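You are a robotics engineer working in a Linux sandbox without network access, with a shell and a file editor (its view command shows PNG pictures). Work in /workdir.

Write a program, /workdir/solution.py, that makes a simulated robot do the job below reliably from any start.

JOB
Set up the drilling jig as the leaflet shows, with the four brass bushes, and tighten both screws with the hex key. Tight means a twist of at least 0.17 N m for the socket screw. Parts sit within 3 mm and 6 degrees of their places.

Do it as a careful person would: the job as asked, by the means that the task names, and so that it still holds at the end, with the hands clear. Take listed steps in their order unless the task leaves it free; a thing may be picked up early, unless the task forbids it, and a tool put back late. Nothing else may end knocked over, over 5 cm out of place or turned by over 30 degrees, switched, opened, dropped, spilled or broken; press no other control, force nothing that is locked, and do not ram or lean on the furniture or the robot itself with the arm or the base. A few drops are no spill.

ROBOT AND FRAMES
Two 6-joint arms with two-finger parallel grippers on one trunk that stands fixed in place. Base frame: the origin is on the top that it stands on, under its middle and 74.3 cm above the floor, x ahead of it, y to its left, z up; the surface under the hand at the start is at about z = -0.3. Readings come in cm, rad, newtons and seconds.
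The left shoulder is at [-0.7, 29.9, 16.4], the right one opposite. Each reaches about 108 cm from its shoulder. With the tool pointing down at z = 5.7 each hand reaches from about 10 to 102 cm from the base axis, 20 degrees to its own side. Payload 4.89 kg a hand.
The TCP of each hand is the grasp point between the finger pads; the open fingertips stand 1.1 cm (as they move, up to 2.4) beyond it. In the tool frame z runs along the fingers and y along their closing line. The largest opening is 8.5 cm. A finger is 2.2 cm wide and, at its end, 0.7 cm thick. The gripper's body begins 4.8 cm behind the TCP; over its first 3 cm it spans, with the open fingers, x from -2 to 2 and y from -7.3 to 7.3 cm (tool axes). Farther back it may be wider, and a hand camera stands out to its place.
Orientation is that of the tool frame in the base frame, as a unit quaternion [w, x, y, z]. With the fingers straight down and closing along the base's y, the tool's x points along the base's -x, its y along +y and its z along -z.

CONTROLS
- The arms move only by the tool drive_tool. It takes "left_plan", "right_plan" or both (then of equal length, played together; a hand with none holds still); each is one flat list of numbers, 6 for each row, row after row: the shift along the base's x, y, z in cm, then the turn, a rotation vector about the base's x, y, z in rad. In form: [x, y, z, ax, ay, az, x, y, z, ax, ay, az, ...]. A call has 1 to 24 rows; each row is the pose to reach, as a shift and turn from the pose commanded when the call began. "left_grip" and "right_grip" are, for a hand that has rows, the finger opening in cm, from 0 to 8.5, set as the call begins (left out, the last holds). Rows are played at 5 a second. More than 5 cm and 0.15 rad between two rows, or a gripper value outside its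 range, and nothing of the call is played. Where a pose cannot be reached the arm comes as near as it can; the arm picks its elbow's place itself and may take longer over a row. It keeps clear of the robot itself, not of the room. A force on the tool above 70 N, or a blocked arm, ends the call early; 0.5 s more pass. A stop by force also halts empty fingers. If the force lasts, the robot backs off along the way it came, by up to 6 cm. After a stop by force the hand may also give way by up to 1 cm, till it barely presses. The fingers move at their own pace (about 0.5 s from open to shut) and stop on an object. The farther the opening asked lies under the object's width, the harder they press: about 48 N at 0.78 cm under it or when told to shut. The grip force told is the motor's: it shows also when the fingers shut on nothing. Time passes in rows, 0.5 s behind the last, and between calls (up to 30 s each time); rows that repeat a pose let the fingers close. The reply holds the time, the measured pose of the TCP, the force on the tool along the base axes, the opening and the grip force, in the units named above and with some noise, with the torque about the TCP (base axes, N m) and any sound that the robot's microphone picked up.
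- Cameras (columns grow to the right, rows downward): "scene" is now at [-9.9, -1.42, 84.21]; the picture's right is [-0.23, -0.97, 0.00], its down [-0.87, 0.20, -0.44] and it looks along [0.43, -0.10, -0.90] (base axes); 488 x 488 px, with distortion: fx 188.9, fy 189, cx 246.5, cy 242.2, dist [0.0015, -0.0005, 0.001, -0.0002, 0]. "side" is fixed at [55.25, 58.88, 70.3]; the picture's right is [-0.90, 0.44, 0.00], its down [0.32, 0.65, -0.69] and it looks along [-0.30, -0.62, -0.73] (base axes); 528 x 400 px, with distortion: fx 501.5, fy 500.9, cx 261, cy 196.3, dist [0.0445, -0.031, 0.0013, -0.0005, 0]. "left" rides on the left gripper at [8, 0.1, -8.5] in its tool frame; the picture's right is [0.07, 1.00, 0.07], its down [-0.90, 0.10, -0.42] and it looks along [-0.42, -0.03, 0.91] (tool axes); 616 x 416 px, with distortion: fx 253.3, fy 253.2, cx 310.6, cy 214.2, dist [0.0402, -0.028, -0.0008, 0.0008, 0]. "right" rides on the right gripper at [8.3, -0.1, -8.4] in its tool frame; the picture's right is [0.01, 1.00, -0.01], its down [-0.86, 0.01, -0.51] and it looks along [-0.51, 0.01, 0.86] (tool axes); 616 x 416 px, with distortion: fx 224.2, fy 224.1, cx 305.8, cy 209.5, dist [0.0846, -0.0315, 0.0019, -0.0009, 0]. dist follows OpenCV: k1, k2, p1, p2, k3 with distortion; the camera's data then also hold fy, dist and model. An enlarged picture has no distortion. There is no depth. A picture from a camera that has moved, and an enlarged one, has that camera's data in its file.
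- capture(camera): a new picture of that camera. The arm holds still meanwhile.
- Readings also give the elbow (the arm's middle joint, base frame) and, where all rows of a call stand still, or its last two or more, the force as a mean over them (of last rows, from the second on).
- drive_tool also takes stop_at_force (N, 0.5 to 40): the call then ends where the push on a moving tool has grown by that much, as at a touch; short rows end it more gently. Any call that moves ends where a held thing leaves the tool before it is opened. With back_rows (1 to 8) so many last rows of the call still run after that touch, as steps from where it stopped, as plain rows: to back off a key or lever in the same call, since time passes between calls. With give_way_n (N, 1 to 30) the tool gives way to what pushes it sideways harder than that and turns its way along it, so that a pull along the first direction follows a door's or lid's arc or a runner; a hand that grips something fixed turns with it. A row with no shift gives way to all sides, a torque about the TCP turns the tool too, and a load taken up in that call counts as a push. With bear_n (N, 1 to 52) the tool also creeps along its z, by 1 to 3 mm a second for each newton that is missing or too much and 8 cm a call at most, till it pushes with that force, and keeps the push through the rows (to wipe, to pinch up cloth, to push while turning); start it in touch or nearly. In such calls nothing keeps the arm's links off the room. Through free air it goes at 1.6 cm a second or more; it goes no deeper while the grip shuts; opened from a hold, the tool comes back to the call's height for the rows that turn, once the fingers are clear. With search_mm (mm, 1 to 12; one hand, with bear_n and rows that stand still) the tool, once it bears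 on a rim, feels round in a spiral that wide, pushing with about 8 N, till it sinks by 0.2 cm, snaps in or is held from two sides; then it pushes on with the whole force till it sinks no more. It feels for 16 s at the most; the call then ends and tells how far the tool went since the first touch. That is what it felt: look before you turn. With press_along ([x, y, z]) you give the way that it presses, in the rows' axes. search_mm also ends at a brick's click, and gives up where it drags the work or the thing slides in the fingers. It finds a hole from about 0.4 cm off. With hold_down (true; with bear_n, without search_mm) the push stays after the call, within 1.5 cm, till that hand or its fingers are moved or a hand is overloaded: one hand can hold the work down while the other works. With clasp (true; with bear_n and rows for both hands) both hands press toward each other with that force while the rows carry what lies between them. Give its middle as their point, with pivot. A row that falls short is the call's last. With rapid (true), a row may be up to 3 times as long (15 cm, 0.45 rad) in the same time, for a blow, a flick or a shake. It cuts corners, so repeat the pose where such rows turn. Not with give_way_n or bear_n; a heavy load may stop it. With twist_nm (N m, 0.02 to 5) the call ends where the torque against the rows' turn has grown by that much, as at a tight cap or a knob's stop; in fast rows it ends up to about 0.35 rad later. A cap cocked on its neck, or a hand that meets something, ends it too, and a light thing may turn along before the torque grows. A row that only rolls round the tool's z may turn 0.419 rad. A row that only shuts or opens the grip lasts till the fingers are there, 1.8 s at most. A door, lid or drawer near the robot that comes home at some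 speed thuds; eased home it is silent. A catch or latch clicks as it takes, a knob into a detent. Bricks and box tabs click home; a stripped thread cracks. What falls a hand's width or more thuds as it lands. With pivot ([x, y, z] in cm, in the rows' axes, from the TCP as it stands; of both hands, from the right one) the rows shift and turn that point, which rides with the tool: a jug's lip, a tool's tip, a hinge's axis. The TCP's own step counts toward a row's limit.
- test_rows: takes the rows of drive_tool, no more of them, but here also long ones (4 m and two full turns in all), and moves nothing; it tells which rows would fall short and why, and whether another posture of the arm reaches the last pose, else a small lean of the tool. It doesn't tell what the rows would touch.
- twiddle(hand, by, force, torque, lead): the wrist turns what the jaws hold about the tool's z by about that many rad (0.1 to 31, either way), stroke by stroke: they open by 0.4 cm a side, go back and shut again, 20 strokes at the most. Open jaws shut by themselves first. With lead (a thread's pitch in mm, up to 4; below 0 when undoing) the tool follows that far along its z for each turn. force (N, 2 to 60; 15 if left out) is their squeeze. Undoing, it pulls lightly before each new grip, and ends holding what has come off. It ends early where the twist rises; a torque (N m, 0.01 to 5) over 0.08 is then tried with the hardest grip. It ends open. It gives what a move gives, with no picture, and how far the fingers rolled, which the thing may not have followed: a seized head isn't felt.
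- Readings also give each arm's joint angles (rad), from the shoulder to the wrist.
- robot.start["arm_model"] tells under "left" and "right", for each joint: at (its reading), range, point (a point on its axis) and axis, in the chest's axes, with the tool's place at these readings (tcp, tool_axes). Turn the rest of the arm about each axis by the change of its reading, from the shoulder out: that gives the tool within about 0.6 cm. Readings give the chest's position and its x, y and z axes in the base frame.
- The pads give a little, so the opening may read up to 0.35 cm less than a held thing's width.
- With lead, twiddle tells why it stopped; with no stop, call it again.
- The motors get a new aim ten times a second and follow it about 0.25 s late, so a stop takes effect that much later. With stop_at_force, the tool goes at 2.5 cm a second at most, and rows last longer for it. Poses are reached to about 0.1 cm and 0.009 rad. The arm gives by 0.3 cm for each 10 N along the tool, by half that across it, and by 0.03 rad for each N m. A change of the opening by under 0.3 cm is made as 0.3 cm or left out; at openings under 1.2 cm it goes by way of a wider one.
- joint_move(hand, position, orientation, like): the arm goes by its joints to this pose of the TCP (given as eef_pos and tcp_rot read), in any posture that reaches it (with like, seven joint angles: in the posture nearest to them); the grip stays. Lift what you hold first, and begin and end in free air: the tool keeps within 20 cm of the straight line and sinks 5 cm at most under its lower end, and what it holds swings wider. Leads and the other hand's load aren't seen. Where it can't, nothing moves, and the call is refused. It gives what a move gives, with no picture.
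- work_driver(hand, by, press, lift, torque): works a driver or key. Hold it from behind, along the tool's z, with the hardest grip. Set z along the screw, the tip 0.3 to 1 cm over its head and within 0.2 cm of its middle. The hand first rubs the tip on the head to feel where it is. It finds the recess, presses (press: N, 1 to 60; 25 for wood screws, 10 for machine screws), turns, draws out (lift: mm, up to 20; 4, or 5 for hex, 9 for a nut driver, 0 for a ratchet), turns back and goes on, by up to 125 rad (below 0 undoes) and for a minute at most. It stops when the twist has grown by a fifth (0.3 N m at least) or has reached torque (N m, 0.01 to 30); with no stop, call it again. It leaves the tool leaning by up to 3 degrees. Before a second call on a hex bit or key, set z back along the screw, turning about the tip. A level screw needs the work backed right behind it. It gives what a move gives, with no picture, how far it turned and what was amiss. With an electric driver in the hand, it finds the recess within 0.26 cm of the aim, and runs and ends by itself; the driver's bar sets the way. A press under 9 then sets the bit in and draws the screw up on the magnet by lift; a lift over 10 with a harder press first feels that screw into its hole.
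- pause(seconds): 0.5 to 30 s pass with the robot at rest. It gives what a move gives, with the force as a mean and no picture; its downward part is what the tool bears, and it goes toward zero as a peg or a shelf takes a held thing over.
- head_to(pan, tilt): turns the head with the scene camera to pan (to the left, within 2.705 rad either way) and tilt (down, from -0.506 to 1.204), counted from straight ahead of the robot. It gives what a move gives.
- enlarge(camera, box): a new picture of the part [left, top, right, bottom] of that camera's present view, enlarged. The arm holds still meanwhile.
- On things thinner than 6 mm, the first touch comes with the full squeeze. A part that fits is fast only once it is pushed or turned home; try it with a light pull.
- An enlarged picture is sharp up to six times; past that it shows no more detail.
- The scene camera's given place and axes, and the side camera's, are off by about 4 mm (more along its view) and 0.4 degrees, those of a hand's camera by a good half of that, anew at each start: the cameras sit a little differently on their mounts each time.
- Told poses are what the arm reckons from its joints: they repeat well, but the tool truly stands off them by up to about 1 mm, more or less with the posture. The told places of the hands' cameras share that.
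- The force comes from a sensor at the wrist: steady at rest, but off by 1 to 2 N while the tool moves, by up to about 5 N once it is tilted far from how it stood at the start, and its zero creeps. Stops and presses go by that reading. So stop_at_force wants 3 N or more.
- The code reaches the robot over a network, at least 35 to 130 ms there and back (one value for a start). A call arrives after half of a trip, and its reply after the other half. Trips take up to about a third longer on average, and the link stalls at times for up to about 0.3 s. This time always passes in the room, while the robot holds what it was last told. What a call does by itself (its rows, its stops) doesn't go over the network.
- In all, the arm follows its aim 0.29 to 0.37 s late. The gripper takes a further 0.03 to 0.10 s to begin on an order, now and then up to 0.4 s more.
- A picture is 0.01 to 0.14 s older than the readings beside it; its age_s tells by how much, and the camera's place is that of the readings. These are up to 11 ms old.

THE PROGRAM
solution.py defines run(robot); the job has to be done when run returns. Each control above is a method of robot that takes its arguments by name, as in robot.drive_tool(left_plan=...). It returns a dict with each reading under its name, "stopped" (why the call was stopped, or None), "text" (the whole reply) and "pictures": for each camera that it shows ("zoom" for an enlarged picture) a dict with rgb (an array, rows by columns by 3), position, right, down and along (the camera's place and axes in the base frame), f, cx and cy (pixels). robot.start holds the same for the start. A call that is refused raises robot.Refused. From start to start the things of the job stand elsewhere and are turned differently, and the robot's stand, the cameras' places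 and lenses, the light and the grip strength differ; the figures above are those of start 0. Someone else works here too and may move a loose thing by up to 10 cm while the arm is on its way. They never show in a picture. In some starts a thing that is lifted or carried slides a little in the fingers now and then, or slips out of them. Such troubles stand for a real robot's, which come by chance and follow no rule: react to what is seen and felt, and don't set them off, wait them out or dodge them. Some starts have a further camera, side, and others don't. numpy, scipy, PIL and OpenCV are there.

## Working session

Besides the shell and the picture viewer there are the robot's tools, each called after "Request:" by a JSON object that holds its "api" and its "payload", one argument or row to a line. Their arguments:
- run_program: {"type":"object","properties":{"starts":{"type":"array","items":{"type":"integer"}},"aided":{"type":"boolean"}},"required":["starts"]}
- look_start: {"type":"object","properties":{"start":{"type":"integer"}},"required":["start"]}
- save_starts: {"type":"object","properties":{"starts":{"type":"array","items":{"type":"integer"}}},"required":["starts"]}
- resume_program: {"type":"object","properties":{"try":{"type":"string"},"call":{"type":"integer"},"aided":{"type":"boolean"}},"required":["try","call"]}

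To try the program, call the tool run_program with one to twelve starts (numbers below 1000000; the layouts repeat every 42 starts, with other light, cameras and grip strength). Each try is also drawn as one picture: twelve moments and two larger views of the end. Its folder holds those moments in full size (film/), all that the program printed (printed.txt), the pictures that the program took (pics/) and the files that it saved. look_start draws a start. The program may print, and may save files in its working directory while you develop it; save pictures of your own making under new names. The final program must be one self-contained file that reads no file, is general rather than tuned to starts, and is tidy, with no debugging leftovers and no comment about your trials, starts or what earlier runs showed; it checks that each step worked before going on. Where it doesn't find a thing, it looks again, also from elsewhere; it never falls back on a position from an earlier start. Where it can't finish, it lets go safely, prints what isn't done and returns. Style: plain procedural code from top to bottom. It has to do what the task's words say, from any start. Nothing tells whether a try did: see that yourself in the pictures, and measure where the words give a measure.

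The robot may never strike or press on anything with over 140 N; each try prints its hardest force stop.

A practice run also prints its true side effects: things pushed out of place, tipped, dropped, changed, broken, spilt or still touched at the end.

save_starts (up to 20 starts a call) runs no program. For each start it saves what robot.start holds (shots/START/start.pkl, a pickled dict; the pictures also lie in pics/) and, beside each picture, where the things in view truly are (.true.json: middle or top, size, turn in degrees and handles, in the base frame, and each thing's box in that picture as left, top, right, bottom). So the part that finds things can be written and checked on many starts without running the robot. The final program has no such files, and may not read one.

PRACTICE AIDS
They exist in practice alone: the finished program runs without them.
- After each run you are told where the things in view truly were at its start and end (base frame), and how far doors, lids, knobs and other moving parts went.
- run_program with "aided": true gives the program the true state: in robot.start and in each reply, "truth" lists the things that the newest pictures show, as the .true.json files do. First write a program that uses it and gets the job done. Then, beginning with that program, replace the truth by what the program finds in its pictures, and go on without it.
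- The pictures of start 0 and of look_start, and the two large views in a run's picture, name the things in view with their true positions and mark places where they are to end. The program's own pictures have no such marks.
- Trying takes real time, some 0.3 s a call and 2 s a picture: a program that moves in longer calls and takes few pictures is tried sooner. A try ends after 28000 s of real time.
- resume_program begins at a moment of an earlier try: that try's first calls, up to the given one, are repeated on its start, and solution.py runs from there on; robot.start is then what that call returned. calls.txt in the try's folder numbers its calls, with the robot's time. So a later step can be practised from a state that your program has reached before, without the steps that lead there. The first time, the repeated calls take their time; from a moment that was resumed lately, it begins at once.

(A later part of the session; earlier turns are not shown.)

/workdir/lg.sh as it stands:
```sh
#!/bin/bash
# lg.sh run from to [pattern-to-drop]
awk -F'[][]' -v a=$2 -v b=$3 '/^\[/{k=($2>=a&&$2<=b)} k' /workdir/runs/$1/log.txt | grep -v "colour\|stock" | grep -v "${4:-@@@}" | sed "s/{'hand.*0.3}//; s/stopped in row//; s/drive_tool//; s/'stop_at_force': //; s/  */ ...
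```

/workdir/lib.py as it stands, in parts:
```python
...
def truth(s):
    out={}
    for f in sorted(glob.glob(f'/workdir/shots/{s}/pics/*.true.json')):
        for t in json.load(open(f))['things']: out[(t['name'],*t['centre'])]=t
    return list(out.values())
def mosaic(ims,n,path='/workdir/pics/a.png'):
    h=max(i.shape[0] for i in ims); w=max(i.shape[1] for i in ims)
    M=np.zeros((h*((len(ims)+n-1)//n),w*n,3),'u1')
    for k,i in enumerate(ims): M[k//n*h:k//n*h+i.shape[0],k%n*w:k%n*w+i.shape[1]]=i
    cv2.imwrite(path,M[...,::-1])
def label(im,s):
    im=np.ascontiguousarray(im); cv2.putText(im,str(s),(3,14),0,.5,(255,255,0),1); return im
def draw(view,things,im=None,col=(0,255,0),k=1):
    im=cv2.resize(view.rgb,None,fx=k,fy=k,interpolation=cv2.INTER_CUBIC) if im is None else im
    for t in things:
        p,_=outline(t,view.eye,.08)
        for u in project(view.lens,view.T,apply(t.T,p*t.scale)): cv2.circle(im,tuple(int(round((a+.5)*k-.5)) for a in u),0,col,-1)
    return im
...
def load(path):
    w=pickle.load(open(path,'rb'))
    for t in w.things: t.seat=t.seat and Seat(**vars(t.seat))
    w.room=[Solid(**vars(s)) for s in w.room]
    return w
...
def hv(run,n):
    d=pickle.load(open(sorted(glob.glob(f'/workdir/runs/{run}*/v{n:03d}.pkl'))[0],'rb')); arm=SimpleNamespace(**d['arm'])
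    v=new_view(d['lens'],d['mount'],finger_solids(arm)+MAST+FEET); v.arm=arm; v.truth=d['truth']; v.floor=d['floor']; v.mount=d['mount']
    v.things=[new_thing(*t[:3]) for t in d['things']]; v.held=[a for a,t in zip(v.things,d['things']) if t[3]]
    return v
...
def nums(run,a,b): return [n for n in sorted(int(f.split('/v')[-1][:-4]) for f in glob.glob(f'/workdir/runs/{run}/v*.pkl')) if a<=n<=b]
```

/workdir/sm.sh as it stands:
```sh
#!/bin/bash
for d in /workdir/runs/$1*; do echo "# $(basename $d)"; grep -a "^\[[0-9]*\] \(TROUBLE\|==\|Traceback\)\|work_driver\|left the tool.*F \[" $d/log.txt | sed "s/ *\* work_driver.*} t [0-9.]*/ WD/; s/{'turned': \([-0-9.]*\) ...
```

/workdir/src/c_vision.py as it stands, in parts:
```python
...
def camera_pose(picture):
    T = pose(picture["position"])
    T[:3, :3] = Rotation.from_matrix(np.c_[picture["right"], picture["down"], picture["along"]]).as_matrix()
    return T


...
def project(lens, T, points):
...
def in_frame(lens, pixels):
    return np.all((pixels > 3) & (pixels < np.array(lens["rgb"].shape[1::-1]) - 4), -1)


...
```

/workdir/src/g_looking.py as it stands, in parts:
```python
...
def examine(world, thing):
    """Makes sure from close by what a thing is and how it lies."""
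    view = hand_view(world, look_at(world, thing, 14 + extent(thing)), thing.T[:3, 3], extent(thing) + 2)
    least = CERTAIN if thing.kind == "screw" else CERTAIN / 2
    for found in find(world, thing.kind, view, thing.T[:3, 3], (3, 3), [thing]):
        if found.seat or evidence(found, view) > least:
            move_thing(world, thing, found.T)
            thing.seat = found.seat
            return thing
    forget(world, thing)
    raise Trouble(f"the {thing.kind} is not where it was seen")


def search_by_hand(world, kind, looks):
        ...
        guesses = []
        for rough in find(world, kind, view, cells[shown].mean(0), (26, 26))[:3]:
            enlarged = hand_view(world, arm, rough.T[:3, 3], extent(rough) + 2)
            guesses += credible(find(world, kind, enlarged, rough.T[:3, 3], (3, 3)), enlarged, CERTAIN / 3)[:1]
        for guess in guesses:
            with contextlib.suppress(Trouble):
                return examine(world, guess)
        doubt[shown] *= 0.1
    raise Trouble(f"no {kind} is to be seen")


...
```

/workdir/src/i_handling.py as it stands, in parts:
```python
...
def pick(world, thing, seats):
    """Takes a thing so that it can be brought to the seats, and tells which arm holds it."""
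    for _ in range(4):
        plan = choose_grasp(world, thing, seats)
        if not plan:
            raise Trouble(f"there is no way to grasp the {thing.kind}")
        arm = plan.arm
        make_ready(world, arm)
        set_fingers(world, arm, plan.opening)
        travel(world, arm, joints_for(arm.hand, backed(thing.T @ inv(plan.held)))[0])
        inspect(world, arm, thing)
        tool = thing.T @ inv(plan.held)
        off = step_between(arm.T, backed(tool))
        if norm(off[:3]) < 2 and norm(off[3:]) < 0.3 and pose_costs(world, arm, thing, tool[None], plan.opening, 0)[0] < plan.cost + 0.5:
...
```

```bash
cd /workdir; ./sm.sh 043 | sed 's/the held thing left the tool; the commanded pose is//g; s/there is no way to grasp the/NOGRASP/g; s/is not where it was seen/GONE/g; s/is to be seen/SEEN/g; s/[0-9]*: WD[^;]*;//g' | cut -c1-900
```

```text
# 043_start29
45: fence;105: plate;113: ! the fingers met something beside the plate;153: screw;196: ! FORCED <screw 41.31 -25.7 6.38: yaw 118.5 tilt ;199: ! dropped;263: screw;288: ! no clear way for the arm;393: ! no screw SEEN;454: ! no screw SEEN;551: ! no screw SEEN;645: ! no screw SEEN;735: ! no screw SEEN;770: ! no clear way for the arm;852: ! no clear way for the arm;932: ! no screw SEEN;966: ! no clear way for the arm;1044: ! no screw SEEN;1143: ! no screw SEEN;

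# 043_start30
47: fence;101: plate;130: screw;163: screw;215: ! FORCED <screw 10.83 -13.84 4.94: yaw 86.4 tilt 8;218: ! dropped;286: tighten;301: ! FORCED <key 30.1 -0.63 15.57: yaw -63.1 tilt 0.3>;304: ! dropped;539: tighten;593: put_key_back;632: ! FORCED <bush 25.43 -0.09 8.92: yaw -41.8 tilt 3.4 ;635: ! dropped;646: ! NOGRASP bush;650: ! NOGRASP bush;654: ! NOGRASP bush;658: ! NOGRASP bush;662: ! NOGRASP bush;666: ! NOGRASP bush;670: ! NOGRASP bush;674: ! NOGRASP bush;678: ! NOGRASP bush;682: ! NOGRASP bush;686: ! NOGRASP bush;

# 043_start31
47: fence;103: plate;162: screw;187: ! FORCED <screw 38.73 -6.32 13.49: yaw 25.6 tilt 36.3;190: ! dropped;228: screw;242: SLIP;242: ! the screw did not come up;283: tighten;320: ! FORCED <key 36.49 6.72 14.62: yaw -118.3 tilt 0.3>;323: ! dropped;440: tighten;518: put_key_back;619: ! FORCED <bush 16.9 -8.15 10.84: yaw -144.1 tilt 8.3;622: ! dropped;639: ! the bush GONE;652: ! NOGRASP bush;656: ! NOGRASP bush;660: ! the bush GONE;679: ! the bush GONE;695: ! NOGRASP bush;699: ! the bush GONE;823: ! no bush SEEN;849: ! the bush GONE;936: ! NOGRASP bush;940: ! NOGRASP bush;944: ! NOGRASP bush;948: ! NOGRASP bush;952: ! NOGRASP bush;956: ! NOGRASP bush;960: ! NOGRASP bush;964: ! th

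# 043_start32
56: fence;130: ! left hand would fall short: row 16, 17, 18, 19, 20, ;153: ! FORCED <stop 36.3 -24.69 4.54: yaw 175.6 tilt 1;156: ! dropped;174: ! the fingers missed the stop;210: plate;237: screw;272: screw;292: ! the fingers met something beside the screw;354: tighten;397: ! FORCED <key 34.19 -51.48 13.36: yaw 60.2 tilt 0.4;400: ! dropped;499: tighten;556: put_key_back;651: ! FORCED <bush 28.43 -78.38 8.43: yaw -58.7 tilt 2;654: ! dropped;787: ! no bush SEEN;799: ! the bush GONE;902: ! NOGRASP bush;906: ! NOGRASP bush;910: ! NOGRASP bush;914: ! NOGRASP bush;918: ! NOGRASP bush;922: ! NOGRASP bush;926: ! NOGRASP bush;930: ! NOGRASP bush;934: ! NOGRASP bush;938: ! NOGRASP bush;

# 043_start33
47: fence;107: plate;122: ! FORCED <plate 31.9 11.06 8.34: yaw -101.9 tilt 2.;125: ! dropped;160: screw;174: SLIP;174: ! the screw did not come up;215: screw;252: tighten;289: ! FORCED <key 34.74 13.62 13.75: yaw -38.2 tilt 0.4>;292: ! dropped;310: ! the key GONE;325: ! the key GONE;340: ! the key GONE;355: ! the key GONE;370: ! the key GONE;385: ! the key GONE;400: ! the key GONE;417: ! the key GONE;432: ! the key GONE;447: ! the key GONE;462: ! the key GONE;

# 043_start34
47: fence;127: ! FORCED <stop 23. 30.9 4.52: yaw -53.1 tilt 0.5 ;130: ! dropped;167: plate;198: screw;263: screw;296: tighten;309: ! FORCED <key 34.51 2.89 16.1 : yaw -90.1 tilt 0.1>;312: ! dropped;325: ! NOGRASP key;329: ! NOGRASP key;333: ! NOGRASP key;337: ! NOGRASP key;341: ! NOGRASP key;345: ! NOGRASP key;349: ! NOGRASP key;353: ! NOGRASP key;357: ! NOGRASP key;361: ! NOGRASP key;365: ! NOGRASP key;

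# 043_start35
45: fence;103: plate;166: screw;199: screw;218: ! the fingers missed the screw;247: ! FORCED <screw 19.67 -3.39 4.87: yaw -87.4 tilt 85.;250: ! dropped;288: tighten;301: ! FORCED <key 36.34 5.39 15.07: yaw -85.4 tilt 0.1>;304: ! dropped;423: tighten;479: put_key_back;545: ! FORCED <bush 31.47 -1.35 10.17: yaw -86.1 tilt 0.3 ;548: ! dropped;673: ! NOGRASP bush;677: ! NOGRASP bush;681: ! NOGRASP bush;685: ! NOGRASP bush;689: ! NOGRASP bush;693: ! NOGRASP bush;697: ! NOGRASP bush;701: ! NOGRASP bush;705: ! NOGRASP bush;709: ! NOGRASP bush;713: ! NOGRASP bush;717: ! NOGRASP bush;

# 043_start36
45: fence;101: plate;114: ! FORCED <plate 9.21 15.08 4.91: yaw 79.9 tilt 1.4 ;117: ! dropped;154: screw;191: screw;286: tighten;321: ! FORCED <key 37. -2.37 14.13: yaw -112.5 tilt 0.3>;324: ! dropped;389: ! no clear way for the arm;419: ! no clear way for the arm;492: ! no key SEEN;508: ! the key GONE;590: ! no key SEEN;660: ! no key SEEN;716: ! no clear way for the arm;791: ! no key SEEN;857: ! no key SEEN;896: ! no hand can look at the key;942: ! no clear way for the arm;

# 043_start37
56: fence;114: plate;133: ! left hand would fall short: row 9 (row 9: the arm wo;222: screw;255: screw;280: ! FORCED <screw 17.67 -57.36 5.87: yaw 68.2 tilt 4;283: ! dropped;321: tighten;334: ! FORCED <key 21.29 -77.27 14.84: yaw -140.2 tilt 0;337: ! dropped;538: tighten;592: put_key_back;729: ! FORCED <bush 23.12 -73.89 12.55: yaw -85.2 tilt 2;732: ! dropped;768: check_over;

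# 043_start38
47: fence;62: SLIP;62: !  ;137: plate;166: screw;177: ! the fingers met something beside the screw;193: ! the fingers met something beside the screw;240: ! FORCED <screw 31.95 2.02 9.49: yaw 145.8 tilt 7.3;243: ! dropped;335: SLIP;335: ! ;401: ! the screw does not go in;448: screw;552: ! no screw SEEN;651: tighten;670: ! FORCED <key 28.39 -3.34 14.73: yaw -60.0 tilt 0.1>;673: ! dropped;681: ! no hand can look at the key;692: ! NOGRASP key;696: ! NOGRASP key;700: ! NOGRASP key;704: ! NOGRASP key;718: ! NOGRASP key;722: ! NOGRASP key;726: ! NOGRASP key;730: ! NOGRASP key;734: ! NOGRASP key;738: ! NOGRASP key;
```

```bash
cd /workdir && cat >> lib.py <<'E'
def crops(run,a,b,p,r=60,k=2,most=12):
    ims=[]
    for n in nums(run,a,b):
        D=pickle.load(open(f'/workdir/runs/{run}/v{n:03d}.pkl','rb')); T=camera_pose(D['lens'])@D['mount']; u=project(D['lens'],T,p)
        if in_frame(D['lens'],u) and (p-T[:3,3])@T[:3,2]>3:
            x,y=u.astype(int); im=cv2.copyMakeBorder(D['lens']['rgb'],r,r,r,r,0)[y:y+2*r,x:x+2*r]; ims.append(((p-T[:3,3])@T[:3,2]/D['lens']['f'],label(cv2.resize(im,None,fx=k,fy=k),n)))
    return [i for _,i in sorted(ims,key=lambda x:x[0])[:most]]
E
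python3 - <<'E'
from lib import *
mosaic(crops('043_start29',0,1200,np.array((15.6,-34.3,-.4)),most=18),6)
E
```

```text
(no output)
```

View /workdir/pics/a.png

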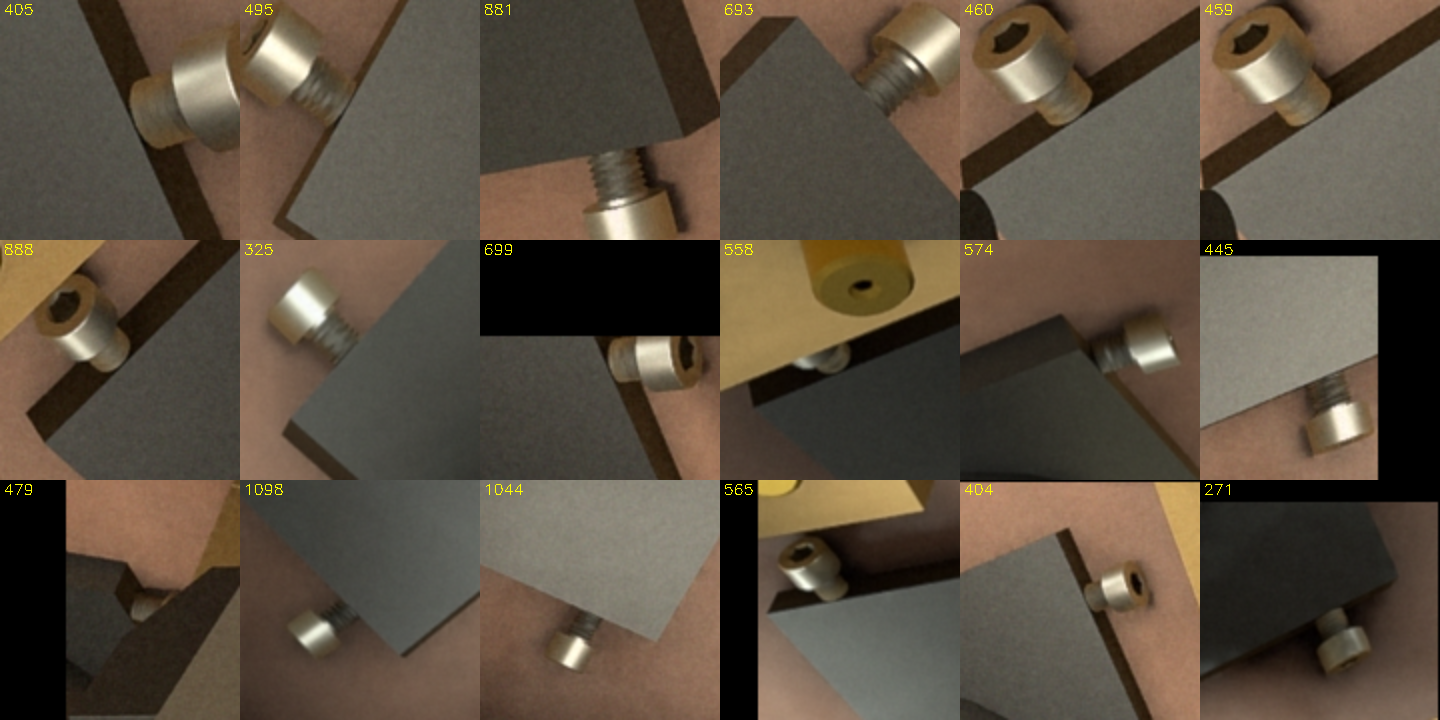

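```bash
cd /workdir && export W=160; for x in "30 640 650" "31 925 940" "32 895 906" "35 665 677" "33 293 325" "34 313 329" "38 674 696"; do set -- $x; echo "# $1"; ./lg.sh 043_start$1 $2 $3 "find\|install\|free_hand\|] TROUBLE\|tighten\|pick\|halfway\|forget" | tail -4; done; python3 - <<'E'
from lib import *
ims=[]
for r,n in ((30,650),(31,940),(32,906),(35,677),(33,310),(34,329),(38,696),(38,722),(36,330)):
    r='043_start%d'%r; n=nums(r,0,n)[-1]; v=hv(r,n); ims.append(label(cv2.resize(draw(v,[t for t in v.things if t.kind in('key','bush')]),None,fx=.8,fy=.8,interpolation=cv2.INTER_AREA),f'{r} {n}'))
mosaic(ims,3)
for s in (0,42,84,1,43,85): print(s,[(t['centre']) for t in truth(s) if 'screw' in t['name']])
E
```

```text
# 30
[646] examine <bush [27.67 -4.27 0.22] yaw 106.5 tilt 180.0 m0.86 s1.00> -> <bush [27.67 -4.27 0.22] yaw 106.5 tilt 180.0 m0.86 s1.00>
[646] grasp <bush [27.67 -4.27 0.22] yaw 106.5 tilt 180.0 m0.86 s1.00> None
[650] examine <bush [27.65 -4.26 0.22] yaw -31.0 tilt 180.0 m0.86 s1.00> -> <bush [27.65 -4.26 0.22] yaw -31.0 tilt 180.0 m0.86 s1.00>
[650] grasp <bush [27.65 -4.26 0.22] yaw -31.0 tilt 180.0 m0.86 s1.00> None
# 31
[936] examine <bush [13.92 -1.35 0.74] yaw -64.9 tilt 90.0 m0.75 s1.00> -> <bush [13.92 -1.35 0.74] yaw -64.9 tilt 90.0 m0.75 s1.00>
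[936] grasp <bush [13.92 -1.35 0.74] yaw -64.9 tilt 90.0 m0.75 s1.00> None
[940] examine <bush [13.9 -1.33 0.74] yaw -64.8 tilt 90.0 m0.75 s1.00> -> <bush [13.9 -1.33 0.74] yaw -64.8 tilt 90.0 m0.75 s1.00>
[940] grasp <bush [13.9 -1.33 0.74] yaw -64.8 tilt 90.0 m0.75 s1.00> None
# 32
[902] examine <bush [ 28.59 -75.19 0.42] yaw 89.4 tilt 90.0 m0.74 s1.00> -> <bush [ 28.59 -75.19 0.42] yaw 89.4 tilt 90.0 m0.74 s1.00>
[902] grasp <bush [ 28.59 -75.19 0.42] yaw 89.4 tilt 90.0 m0.74 s1.00> None
[906] examine <bush [ 28.6 -75.16 0.42] yaw 89.3 tilt 90.0 m0.74 s1.00> -> <bush [ 28.6 -75.16 0.42] yaw 89.3 tilt 90.0 m0.74 s1.00>
[906] grasp <bush [ 28.6 -75.16 0.42] yaw 89.3 tilt 90.0 m0.74 s1.00> None
# 35
[673] examine <bush [ 53.75 -22.42 0.04] yaw 55.0 tilt 90.0 m0.81 s1.00> -> <bush [ 53.75 -22.42 0.04] yaw 55.0 tilt 90.0 m0.81 s1.00>
[673] grasp <bush [ 53.75 -22.42 0.04] yaw 55.0 tilt 90.0 m0.81 s1.00> None
[677] examine <bush [ 53.74 -22.45 0.04] yaw 54.8 tilt 90.0 m0.81 s1.00> -> <bush [ 53.74 -22.45 0.04] yaw 54.8 tilt 90.0 m0.81 s1.00>
[677] grasp <bush [ 53.74 -22.45 0.04] yaw 54.8 tilt 90.0 m0.81 s1.00> None
# 33
[318] examine <key [18.8 5.38 0.44] yaw 49.9 tilt 85.9 m0.76 s1.00> -> <key [18.8 5.38 0.44] yaw 49.9 tilt 85.9 m0.76 s1.00>
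[318] search_by_hand key 5 -> <key [18.8 5.38 0.44] yaw 49.9 tilt 85.9 m0.76 s1.00>
[321] examine <key [18.79 5.3 0.46] yaw 50.1 tilt 85.9 m0.76 s1.00> -> <key [18.79 5.3 0.46] yaw 50.1 tilt 85.9 m0.76 s1.00>
[321] grasp <key [18.79 5.3 0.46] yaw 50.1 tilt 85.9 m0.76 s1.00> plan(left 3.45 4.49 zin[ 0. -0.68 -0.73])
# 34
[325] examine <key [41.45 3.17 0.21] yaw 111.0 tilt 85.9 m0.70 s0.64> -> <key [41.45 3.17 0.21] yaw 111.0 tilt 85.9 m0.70 s0.64>
[325] grasp <key [41.45 3.17 0.21] yaw 111.0 tilt 85.9 m0.70 s0.64> None
[329] examine <key [41.08 3.04 0.21] yaw 111.9 tilt 85.9 m0.70 s0.64> -> <key [41.08 3.04 0.21] yaw 111.9 tilt 85.9 m0.70 s0.64>
[329] grasp <key [41.08 3.04 0.21] yaw 111.9 tilt 85.9 m0.70 s0.64> None
# 38
[692] examine <key [21.54 -4.77 2.44] yaw -106.7 tilt 108.3 m0.91 s0.99> -> <key [21.54 -4.77 2.44] yaw -106.7 tilt 108.3 m0.91 s0.99>
[692] grasp <key [21.54 -4.77 2.44] yaw -106.7 tilt 108.3 m0.91 s0.99> None
[696] examine <key [21.5 -4.76 2.42] yaw -106.8 tilt 108.7 m0.91 s0.99> -> <key [21.5 -4.76 2.42] yaw -106.8 tilt 108.7 m0.91 s0.99>
[696] grasp <key [21.5 -4.76 2.42] yaw -106.8 tilt 108.7 m0.91 s0.99> None
0 [[24.4, -51.4, 0.2], [10.4, -21.5, 0.2]]
42 [[24.4, -51.5, 0.2], [10.4, -21.5, 0.2]]
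84 [[24.4, -51.4, 0.2], [10.4, -21.5, 0.2]]
1 [[22.7, 12.0, -0.1], [20.9, -36.0, -0.1]]
43 [[22.7, 12.0, -0.1], [21.0, -35.9, -0.1]]
85 [[22.6, 11.9, 0.0], [21.0, -36.0, -0.1]]
```

View /workdir/pics/a.png

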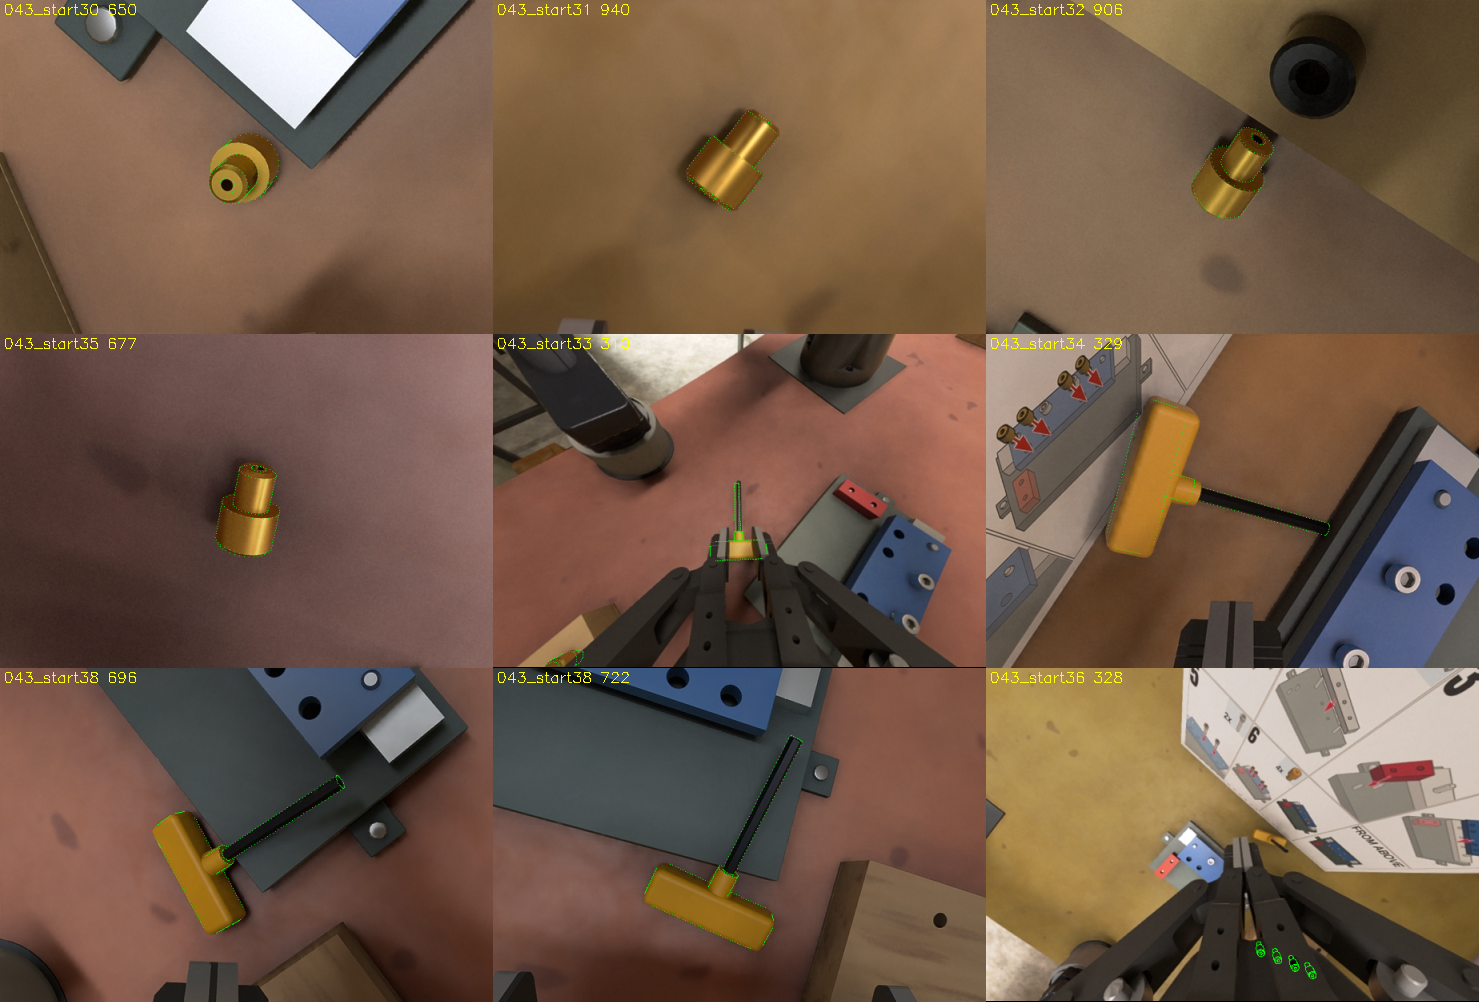

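```bash
cd /workdir && ls && wc -l src/*.py && cat build.sh && cat src/a_geometry.py src/b_shapes.py src/c_vision.py
```

```text
bs.pkl
bs.py
build.sh
col.pkl
dev.py
ds.py
ed.py
exp
floor.py
hard.pkl
held.py
kt.py
lg.sh
lib.py
mos.py
pics
probe2.pkl
runs
shots
sm.sh
solution.py
src
start0
survey.py
survey2.py
t.py
t2.py
t3.py
t4.py
topmaps.py
wd.py
  101 src/a_geometry.py
  120 src/b_shapes.py
  201 src/c_vision.py
  182 src/d_arm.py
  196 src/e_finding.py
  105 src/f_moving.py
  237 src/g_looking.py
  164 src/h_grasps.py
  220 src/i_handling.py
  215 src/z_run.py
 1741 total
#!/bin/bash
# usage: build.sh [extra files] ; with no argument builds the final program
cd /workdir; cat src/*.py "$@" > solution.py; python3 -c "import ast;ast.parse(open('solution.py').read())"
"""Sets up the drilling jig: fence, side stop, bush plate, two screws (tightened), four brass bushes.

Lengths are in cm and angles in rad; poses are 4 x 4 matrices in the base frame. Things are found by
matching the edges of small solid models to the pictures, and the same models keep the arms clear.
"""
import contextlib
import functools
import itertools
from collections import namedtuple
from types import SimpleNamespace

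import cv2
import numpy as np
from numpy.linalg import inv, norm
from scipy.sparse.csgraph import dijkstra
from scipy.spatial.transform import Rotation

X, Y, UP = np.eye(3)
HANDS = ("left", "right")


# ---------------------------------------------------------------- poses and solids

def pose(position=(0, 0, 0), turn=(0, 0, 0)):
    T = np.eye(4)
    T[:3, :3] = cv2.Rodrigues(np.array(turn, float))[0]
    T[:3, 3] = position
    return T


def spin(angle):
    return pose(turn=angle * UP)


def raised(T, height):
    return pose(height * UP) @ T


def apply(T, points):
    return np.asarray(points, float) @ T[:3, :3].T + T[:3, 3]


def unit(v):
    return v / np.maximum(norm(v, axis=-1, keepdims=True), 1e-9)


def step_between(A, B):
    """The shift and the rotation vector, in base axes, that take pose A to pose B."""
    return np.r_[B[:3, 3] - A[:3, 3], Rotation.from_matrix(B[:3, :3] @ A[:3, :3].T).as_rotvec()]


def stepped(A, step):
    B = pose(turn=step[3:]) @ A
    B[:3, 3] = A[:3, 3] + step[:3]
    return B


# A box, or a cylinder along its z, grown on all sides by pad.
Solid = namedtuple("Solid", "T half round pad")


def box(centre, size, turn=(0, 0, 0), rounding=0.0):
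    return Solid(pose(centre, turn), np.array(size) / 2 - rounding, False, rounding)


def peg(x, y, low, high, width):
    return Solid(pose((x, y, (low + high) / 2)), np.array([width, width, high - low]) / 2, True, 0.0)


def capsule(a, b, radius):
    a, b = np.array(a, float), np.array(b, float)
    along = unit(b - a)
    T = pose((a + b) / 2, unit(np.cross(UP, along)) * np.arccos(np.clip(along[2], -1, 1)))
    return Solid(T, norm(b - a) / 2 * UP, True, radius)


def distance(solid, points):
    p = np.abs((points - solid.T[:3, 3]) @ solid.T[:3, :3])
    x, y, z = p[..., 0], p[..., 1], p[..., 2] - solid.half[2]
    x, y = (np.hypot(x, y) - solid.half[0], -99.0) if solid.round else (x - solid.half[0], y - solid.half[1])
    outside = np.sqrt(np.maximum(x, 0) ** 2 + np.maximum(y, 0) ** 2 + np.maximum(z, 0) ** 2)
    return outside + np.minimum(np.maximum(np.maximum(x, y), z), 0) - solid.pad


def hidden(points, eye, solids, grow=0.0):
    """Tells for each point whether a solid stands between it and the eye."""
    out = np.zeros(len(points), bool)
    for solid in solids:
        half = solid.half + solid.pad * (np.array([1, 1, 0.6]) if solid.round else 0.6) + grow
        e = (eye - solid.T[:3, 3]) @ solid.T[:3, :3]
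        d = (points - eye) @ solid.T[:3, :3] + 1e-9
        first, second = (-half - e) / d, (half - e) / d
        enter, leave = np.minimum(first, second).max(1), np.maximum(first, second).min(1)
        if solid.round:
            a, b = (d[:, :2] ** 2).sum(1), d[:, :2] @ e[:2]
            root = np.sqrt(np.maximum(b * b - a * (e[:2] @ e[:2] - half[0] ** 2), 0))
            enter, leave = np.maximum(enter, (-b - root) / a), np.minimum(leave, (root - b) / a)
        out |= np.maximum(enter, 0) < np.minimum(leave, 1)
    return out


# ---------------------------------------------------------------- the things, at their nominal size

# holes: (x, y, z, width) of each rim. turns: how often the look repeats in one turn about the thing's z.
# step: the grain of a search for it. bulk: further solids that are in the way but are not looked for.
Shape = namedtuple("Shape", "solids holes turns step bulk", defaults=[[]])

# Where a thing belongs: its place in the frame of the support, and how far it slides down to get there.
Seat = namedtuple("Seat", "support place depth")

PIN_X, SCREW_X, PIN_Y, JIG_TOP = 6.6, 2.2, 4.22, 0.9
STOP_X, STOP_Y = -8.0, -3.27
PLATE_PIN_Y = 1.2
PLATE_SEATS = [(x, -1.7) for x in (-2.95, 2.95, -5.65, 5.65)]
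HOLDER_SEATS = [(x, y) for y in (-5.5, -0.5) for x in (-6, -2, 2, 6)]
KEY_SEAT = (-3.0, 6.0)
THREAD_PITCH = 0.125
ROW = [(-PIN_X, 0.87), (-SCREW_X, 0.91), (SCREW_X, 0.91), (PIN_X, 0.87)]
SHAPES = {
    "jig": Shape([box((0, 0, 0), (22, 13.4, 2 * JIG_TOP))]
                 + [peg(x, PIN_Y, JIG_TOP, JIG_TOP + 3.0, 0.8) for x in (-PIN_X, PIN_X)]
                 + [peg(STOP_X, STOP_Y + y, JIG_TOP, JIG_TOP + 1.4, 0.6) for y in (-1.5, 1.5)],
                 [(x, PIN_Y, JIG_TOP, 0.92) for x in (-SCREW_X, SCREW_X)], 1, 0.4, [box((0, 0, -0.45), (25.6, 2.4, 0.9))]),
    "fence": Shape([box((0, 0, 0), (20, 3.2, 1.4))], [(x, 0, z, d) for x, d in ROW for z in (-0.7, 0.7)], 2, 0.3),
    "stop": Shape([box((0, 0, 0), (2.2, 5.6, 1.6))], [(0, y, z, 0.73) for y in (-1.5, 1.5) for z in (-0.8, 0.8)], 2, 0.25),
    "plate": Shape([box((0, 0, 0), (15.6, 5.6, 1.2))],
                   [(x, PLATE_PIN_Y, 0.6, d) for x, d in ROW] + [(x, y, 0.6, 1.08) for x, y in PLATE_SEATS], 1, 0.3),
    "screw": Shape([peg(0, 0, 1.3, 2.0, 1.29), peg(0, 0, -1.95, 1.3, 0.78)], [(0, 0, -2.1, 0.52), (0, 0, 2.1, 0.72), (0, 0, 2.1, 1.14)], 1, 0.15),
    "bush": Shape([peg(0, 0, -0.05, 1.03, 1.6), peg(0, 0, -1.05, -0.05, 1.0)], [(0, 0, 1.15, 1.4), (0, 0, 1.15, 0.5), (0, 0, -1.15, 0.4)], 1, 0.15),
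    "key": Shape([box((0, 0, 4.5), (7.2, 1.98, 2.2), rounding=0.45), peg(0, 0, 2.2, 3.6, 1.2), peg(0, 0, -5.6, 2.2, 0.69)], [], 2, 0.25),
    "holder": Shape([box((0, 0, 0), (16, 16, 4))], [(x, y, 2, 1.0) for x, y in HOLDER_SEATS] + [(*KEY_SEAT, 2, 0.87)], 1, 0.4),
    "leaflet": Shape([box((0, -2.2, 12.8), (40, 0.1, 28.3), (-0.49, 0, 0))], [], 1, 0.8,
                     [box((0, -2.2, 12.8), (41.6, 1.2, 30), (-0.49, 0, 0)), box((0, 6, 9), (41.6, 7, 18)), box((0, 0, 0), (41, 19, 0.2))]),
}
SHAPES["other bush"] = SHAPES["bush"]

# For a kind of thing and a kind of support: the places, and their depth.
SEATS = {
    ("fence", "jig"): ([(0, PIN_Y, JIG_TOP + 0.7)], 3.0),
    ("stop", "jig"): ([(STOP_X, STOP_Y, JIG_TOP + 0.8)], 1.4),
    ("plate", "jig"): ([(0, PIN_Y - PLATE_PIN_Y, JIG_TOP + 2.0)], 1.6),
    ("screw", "plate"): ([(x, PLATE_PIN_Y, -0.3) for x in (-SCREW_X, SCREW_X)], 3.0),
    ("bush", "plate"): ([(x, y, 0.65) for x, y in PLATE_SEATS], 1.1),
    ("bush", "holder"): ([(x, y, 2.05) for x, y in HOLDER_SEATS], 1.1),
    ("key", "holder"): ([(*KEY_SEAT, 4.0)], 3.6),
    ("key", "plate"): ([(x, PLATE_PIN_Y, 6.9) for x in (-SCREW_X, SCREW_X)], 0.6),
}


def new_thing(kind, T, scale):
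    return SimpleNamespace(identity=object(), kind=kind, T=T, scale=scale, seat=None)


def solids_of(thing):
    out = []
    for solid in SHAPES[thing.kind].solids + SHAPES[thing.kind].bulk:
        T = solid.T.copy()
        T[:3, 3] *= thing.scale
        out.append(solid._replace(T=thing.T @ T, half=solid.half * thing.scale, pad=solid.pad * thing.scale))
    return out


def solids_around(world, *spare):
    return [solid for thing in world.things if thing not in spare for solid in solids_of(thing)]


def seats_on(support, kind):
    places, depth = SEATS.get((kind, support.kind), ([], 0))
    return [Seat(support, place, depth) for place in places]


def occupant(world, seat):
    return next((thing for thing in world.things if thing.seat == seat), None)


def seat_pose(seat):
    return seat.support.T @ pose(seat.support.scale * np.array(seat.place))


def outline(thing, eye, spacing):
    """Points and directions, in the thing's own frame at nominal size, along the edges that the eye sees."""
    shape = SHAPES[thing.kind]
    eye = apply(inv(thing.T), eye) / thing.scale
    points, directions = [], []

    def edge(a, b):
        count = int(np.clip(norm(b - a) / spacing, 2, 40))
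        points.append(np.linspace(a, b, count + 2)[1:-1])
        directions.append(np.tile(unit(b - a), (count, 1)))

    def rim(centre, radius):
        a = np.linspace(0, 2 * np.pi, int(np.clip(2 * np.pi * radius / spacing, 12, 32)), endpoint=False)
        ring = np.c_[np.cos(a), np.sin(a), 0 * a]
        points.append(centre + radius * ring)
        directions.append(np.cross(UP, ring))

    for solid in shape.solids:
        centre, half = solid.T[:3, 3], solid.half
        if solid.round:
            rim(centre - half * UP, half[0])
            rim(centre + half * UP, half[0])
            to_eye = (eye - centre) * [1, 1, 0]
            sine = min(half[0] / max(norm(to_eye), 1e-6), 1)
            for side in (-1, 1):
                out = half[0] * (sine * unit(to_eye) + side * np.sqrt(1 - sine ** 2) * np.cross(UP, unit(to_eye)))
                edge(centre + out - half * UP, centre + out + half * UP)
        else:
            for axis, a, b in itertools.product(range(3), (-1, 1), (-1, 1)):
                corners = np.roll([[-1, a, b], [1, a, b]], axis, 1)
                grazed = unit(np.cross(np.eye(3)[axis], apply(inv(solid.T), eye) - corners[0] * (half + 0.7 * solid.pad)))
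                grazed *= np.sign(grazed @ corners[0])
                if not solid.pad or (grazed * corners[0]).min() > -1e-6:
                    edge(*apply(solid.T, corners * half + solid.pad * grazed))
    for *centre, width in shape.holes:
        rim(np.array(centre), width / 2)
    points, directions = np.vstack(points), np.vstack(directions)
    keep = ~hidden(points, eye, shape.solids, -0.004)
    keep &= norm(np.cross(directions, unit(points - eye)), axis=1) > 0.3
    return points[keep], directions[keep]


# ---------------------------------------------------------------- pictures

def camera_pose(picture):
    T = pose(picture["position"])
    T[:3, :3] = Rotation.from_matrix(np.c_[picture["right"], picture["down"], picture["along"]]).as_matrix()
    return T


def new_view(picture, correction=np.eye(4), screens=()):
    """A picture with its camera's pose, its colour gradients and the parts of the robot that may hide things."""
    T = camera_pose(picture) @ correction
    tone = cv2.GaussianBlur(np.log(picture["rgb"].astype("f4") + 40), (0, 0), 0.9)
    slopes = [cv2.Sobel(tone, -1, *order, scale=1 / 8) for order in ((1, 0), (0, 1))]
    grain = float(np.median(norm(slopes[0], axis=2)))
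    return SimpleNamespace(lens=picture, rgb=picture["rgb"], tone=tone, slopes=slopes, faint=0.004 + 2 * grain,
                           T=T, eye=T[:3, 3], screens=list(screens))


def project(lens, T, points):
    p = (np.asarray(points, float) - T[:3, 3]) @ T[:3, :3]
    depth = np.maximum(p[..., 2], 1e-3)
    x, y = p[..., 0] / depth, p[..., 1] / depth
    k1, k2, p1, p2, _ = lens.get("dist", np.zeros(5))
    r = np.minimum(x * x + y * y, 3)
    gain = 1 + k1 * r + k2 * r * r
    u = lens["cx"] + lens["f"] * (x * gain + 2 * p1 * x * y + p2 * (r + 2 * x * x))
    v = lens["cy"] + lens.get("fy", lens["f"]) * (y * gain + p1 * (r + 2 * y * y) + 2 * p2 * x * y)
    return np.clip(np.stack([u, v], -1), -1e4, 1e4)


def sample(image, pixels):
    flat = pixels.reshape(-1, pixels.shape[-2], 2).astype("f4")
    return cv2.remap(image, flat, None, cv2.INTER_LINEAR, borderMode=cv2.BORDER_REPLICATE).reshape(pixels.shape[:-1] + image.shape[2:])


def in_frame(lens, pixels):
    return np.all((pixels > 3) & (pixels < np.array(lens["rgb"].shape[1::-1]) - 4), -1)


def in_sight(view, points, screens=(), grow=0.0):
    return in_frame(view.lens, project(view.lens, view.T, points)) & ~hidden(points, view.eye, view.screens + list(screens), grow)


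def pixel_size(view, point):
    return max((point - view.eye) @ view.T[:3, 2], 5) / view.lens["f"]


def nearest_edges(view, pixels, normals, reach):
    """For each pixel, how far along its normal the likeliest edge lies, and how clear it is (0 to 1)."""
    offsets = np.arange(-np.ceil(reach) - 1, np.ceil(reach) + 1.1, 0.5)
    along = pixels[:, None] + offsets[:, None] * normals[:, None]
    gx, gy = (sample(slope, along) for slope in view.slopes)
    nx, ny = normals[:, 0, None, None], normals[:, 1, None, None]
    across, askew = norm(gx * nx + gy * ny, axis=2), norm(gx * ny - gy * nx, axis=2)
    middle, before, after = across[:, 2:-2], across[:, :-4], across[:, 4:]
    peak = (middle >= across[:, 1:-3]) & (middle >= across[:, 3:-1]) & (middle > view.faint) & (middle > 1.3 * askew[:, 2:-2])
    strength = peak * middle / (middle + 2 * view.faint)
    best = np.arange(len(pixels)), np.argmax(strength * np.exp(-0.7 * (offsets[2:-2] / reach) ** 2), 1)
    bend = np.maximum(2 * middle[best] - before[best] - after[best], 1e-6)
    return offsets[2:-2][best[1]] + np.clip((after[best] - before[best]) / (2 * bend), -0.5, 0.5), strength[best]


def fit(thing, views, play, screens=(), frame=None, reach=0.35, size_play=0.0, mount_play=0.0):
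    """Moves a model till its edges lie on those of the pictures.

    play: the expected error of the pose, as three shifts and three turns in frame (default: base axes at
    the thing). The result also tells the share of its edges that were found, and, with mount_play, the
    correction for the camera's mount.
    """
    frame = pose(thing.T[:3, 3]) if frame is None else frame
    local = inv(frame) @ thing.T
    spread = np.r_[play, size_play, mount_play * np.array([0.25, 0.25, 0.4, 0.005, 0.005, 0.005])]
    free = np.flatnonzero(spread)
    x = np.zeros(13)

    def state(x):
        d = x * spread
        return frame @ pose(d[:3], d[3:6]) @ local, thing.scale * (1 + d[6]), pose(d[7:10], d[10:])

    def pixels(x, view, points):
        T, scale, mount = state(x)
        return project(view.lens, view.T @ mount, apply(T, points * scale))

    found = new_thing(thing.kind, thing.T, thing.scale)
    found.match, found.seen, found.mount, found.screens = 0.0, 0.0, np.eye(4), screens
    for share in (1, 1, 0.6, 0.35, 0.2, 0.1, 0.1):
        slopes, errors, weights, widths, total = [], [], [], [], 0
        for view in views:
            size = pixel_size(view, found.T[:3, 3])
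            points, directions = outline(found, view.eye, max(3 * size, 0.08))
            total += len(points)
            keep = in_sight(view, apply(found.T, points * found.scale), screens)
            if keep.sum() < 8:
                continue
            points, directions = points[keep], directions[keep]
            at = pixels(x, view, points)
            normals = unit(pixels(x, view, points + 0.01 * directions) - at)[:, ::-1] * [1, -1]
            width = max(share * reach / size, 2.5)
            offsets, strength = nearest_edges(view, at, normals, width)
            slopes.append(np.stack([((pixels(x + 0.01 * np.eye(13)[k], view, points) - at) * normals).sum(1) * 100 for k in free], 1))
            errors.append(offsets)
            weights.append(strength)
            widths.append(np.full(len(at), width))
        if not slopes:
            return found
        J, error, weight, width = np.vstack(slopes), *map(np.concatenate, (errors, weights, widths))
        change = np.zeros(len(free))
        for softness in (1, 0.5, 0.3, 0.3):
            w = weight / (1 + ((error - J @ change) / (softness * width)) ** 2) ** 2 / width
            change = np.linalg.solve(J.T @ (w[:, None] * J) + np.eye(len(free)), J.T @ (w * error) - x[free])
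        x[free] += change
        found.T, found.scale, found.mount = state(x)
    found.match = float(np.mean((weight > 0) & (np.abs(error - J @ change) < 1.3)))
    found.seen = len(error) / total
    return found


def grid_over(centre, half, step):
    xs, ys = (np.arange(c - h, c + h, step) for c, h in zip(centre, half))
    return np.stack(np.meshgrid(xs, ys, 0.0, indexing="ij"), -1)[:, :, 0]


def likely_places(model, view, centre, half, screens, count, yaws):
    """Slides and turns a model that rests at the origin over part of the table; gives the poses that fit best."""
    step = SHAPES[model.kind].step
    points, directions = outline(model, 500 * UP, 2.5 * step)
    points, directions = apply(model.T, points * model.scale), directions @ model.T[:3, :3].T
    border = int(norm(points[:, :2], axis=1).max() / step) + 2
    grid = grid_over(centre, np.add(half, border * step), step)
    blur = max(0.4 * step / pixel_size(view, centre), 0.3)
    gx, gy = (cv2.GaussianBlur(slope, (0, 0), blur) * np.hypot(1, blur) for slope in view.slopes)
    field = np.dstack([(gy * gy - gx * gx).sum(2), -2 * (gx * gy).sum(2)]).astype("f4")

    @functools.cache
    def level(height):
        coarse = grid[2::5, 2::5] + height * UP
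        visible = in_sight(view, coarse.reshape(-1, 3), screens, 0.3).reshape(coarse.shape[:2])
        pixels = project(view.lens, view.T, grid + height * UP)
        rays = ((pixels - [view.lens["cx"], view.lens["cy"]]) @ [1, 1j] / view.lens["f"]).astype("c8")
        edges = sample(field, pixels).view("c8")[..., 0] + 1e-9
        size = np.sqrt(np.abs(edges))
        return rays, edges / size ** 2, size / (size + 2 * view.faint), cv2.resize(visible.astype("u1"), grid.shape[1::-1]) > 0

    @functools.cache
    def agreement(height, direction):
        rays, edges, strength, visible = level(height)
        dx, dy, dz = (np.array(direction) @ view.T[:3, :3]).tolist()
        expected = (complex(dx, dy) - dz * rays) ** 2 + 1e-9
        cosine = np.maximum((edges * expected.conj()).real / np.abs(expected), 0)
        found = strength * cosine ** 2
        return np.where(visible, 0.3 * found + 0.7 * cv2.dilate(found, None), 0.15)

    places = []
    rows, columns = np.array(grid.shape[:2]) - 2 * border
    heights = np.round(points[:, 2] / (2 * step)) * 2 * step
    for yaw in yaws:
        score = np.zeros((rows, columns), "f4")
        cells = np.round(apply(spin(yaw), points) / step).astype(int) + border
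        for (i, j, _), height, direction in zip(cells, heights, np.round(apply(spin(yaw), directions) * 3.4)):
            score += agreement(height, max(tuple(direction), tuple(-direction)))[i:i + rows, j:j + columns]
        for _ in range(count // 2):
            _, best, _, (j, i) = cv2.minMaxLoc(score)
            places.append((best, yaw, grid[i + border, j + border]))
            cv2.circle(score, (j, i), 8, 0, -1)
    chosen = []
    for _, yaw, place in sorted(places, key=lambda p: -p[0]):
        if all(norm(place - p) > 8 * step or np.cos(yaw - a) < 0.8 for a, p in chosen) and len(chosen) < count:
            chosen.append((yaw, place))
    return [pose(place, yaw * UP) @ model.T for yaw, place in chosen]


def likely_blobs(model, view, centre, half, screens, count, yaws):
    """Like likely_places, for a screw, whose edges are faint: it has to differ from a plain surface all round it.

    Gives pairs of score and pose.
    """
    step, height = SHAPES[model.kind].step, model.T[2, 3] * UP
    grid, patch = grid_over(centre, np.add(half, 3.6), step) + height, grid_over((0, 0), (3.6, 3.6), step) + height
    tone = cv2.GaussianBlur(view.tone, (0, 0), max(0.4 * step / pixel_size(view, centre), 0.3))
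    tone = sample(tone - 0.85 * tone.mean(2, keepdims=True), project(view.lens, view.T, grid))
    unseen = ~in_sight(view, grid.reshape(-1, 3), screens, min(5 * pixel_size(view, centre), 0.5)).reshape(grid.shape[:2])
    tone = np.clip(128 + 200 * (tone - np.median(tone[~unseen | unseen.all()], 0)), 0, 255)
    neutral = 255 * (np.indices(unseen.shape).sum(0) % 2)
    odd = ((tone - cv2.medianBlur(np.where(unseen[..., None], neutral[..., None], np.round(tone)).astype("u1"), 25)) ** 2).sum(2)
    odd = np.where(unseen, 0.22, odd / (odd + 250))
    scores = []
    for yaw in yaws:
        points = apply(spin(-yaw), patch)
        gap = np.min([distance(solid, points) for solid in solids_of(model)], 0)
        ring = (gap > 0.35) & (gap < 1.2)
        inside, ends = gap < 0, ring & (norm(np.cross(points - height, model.T[:3, 2]), axis=2) < 0.6)
        scores.append(cv2.filter2D(odd, -1, inside / inside.sum() - ring / ring.sum() - ends / max(ends.sum(), 1)))
    score, turn = np.max(scores, 0)[22:-22, 22:-22].copy(), np.argmax(scores, 0)
    places = []
    for _ in range(count):
        _, best, _, (j, i) = cv2.minMaxLoc(score)
        places.append((best, pose(grid[i + 22, j + 22] - height, yaws[turn[i + 22, j + 22]] * UP) @ model.T))
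        cv2.circle(score, (j, i), 18, -1, -1)
    return places
```

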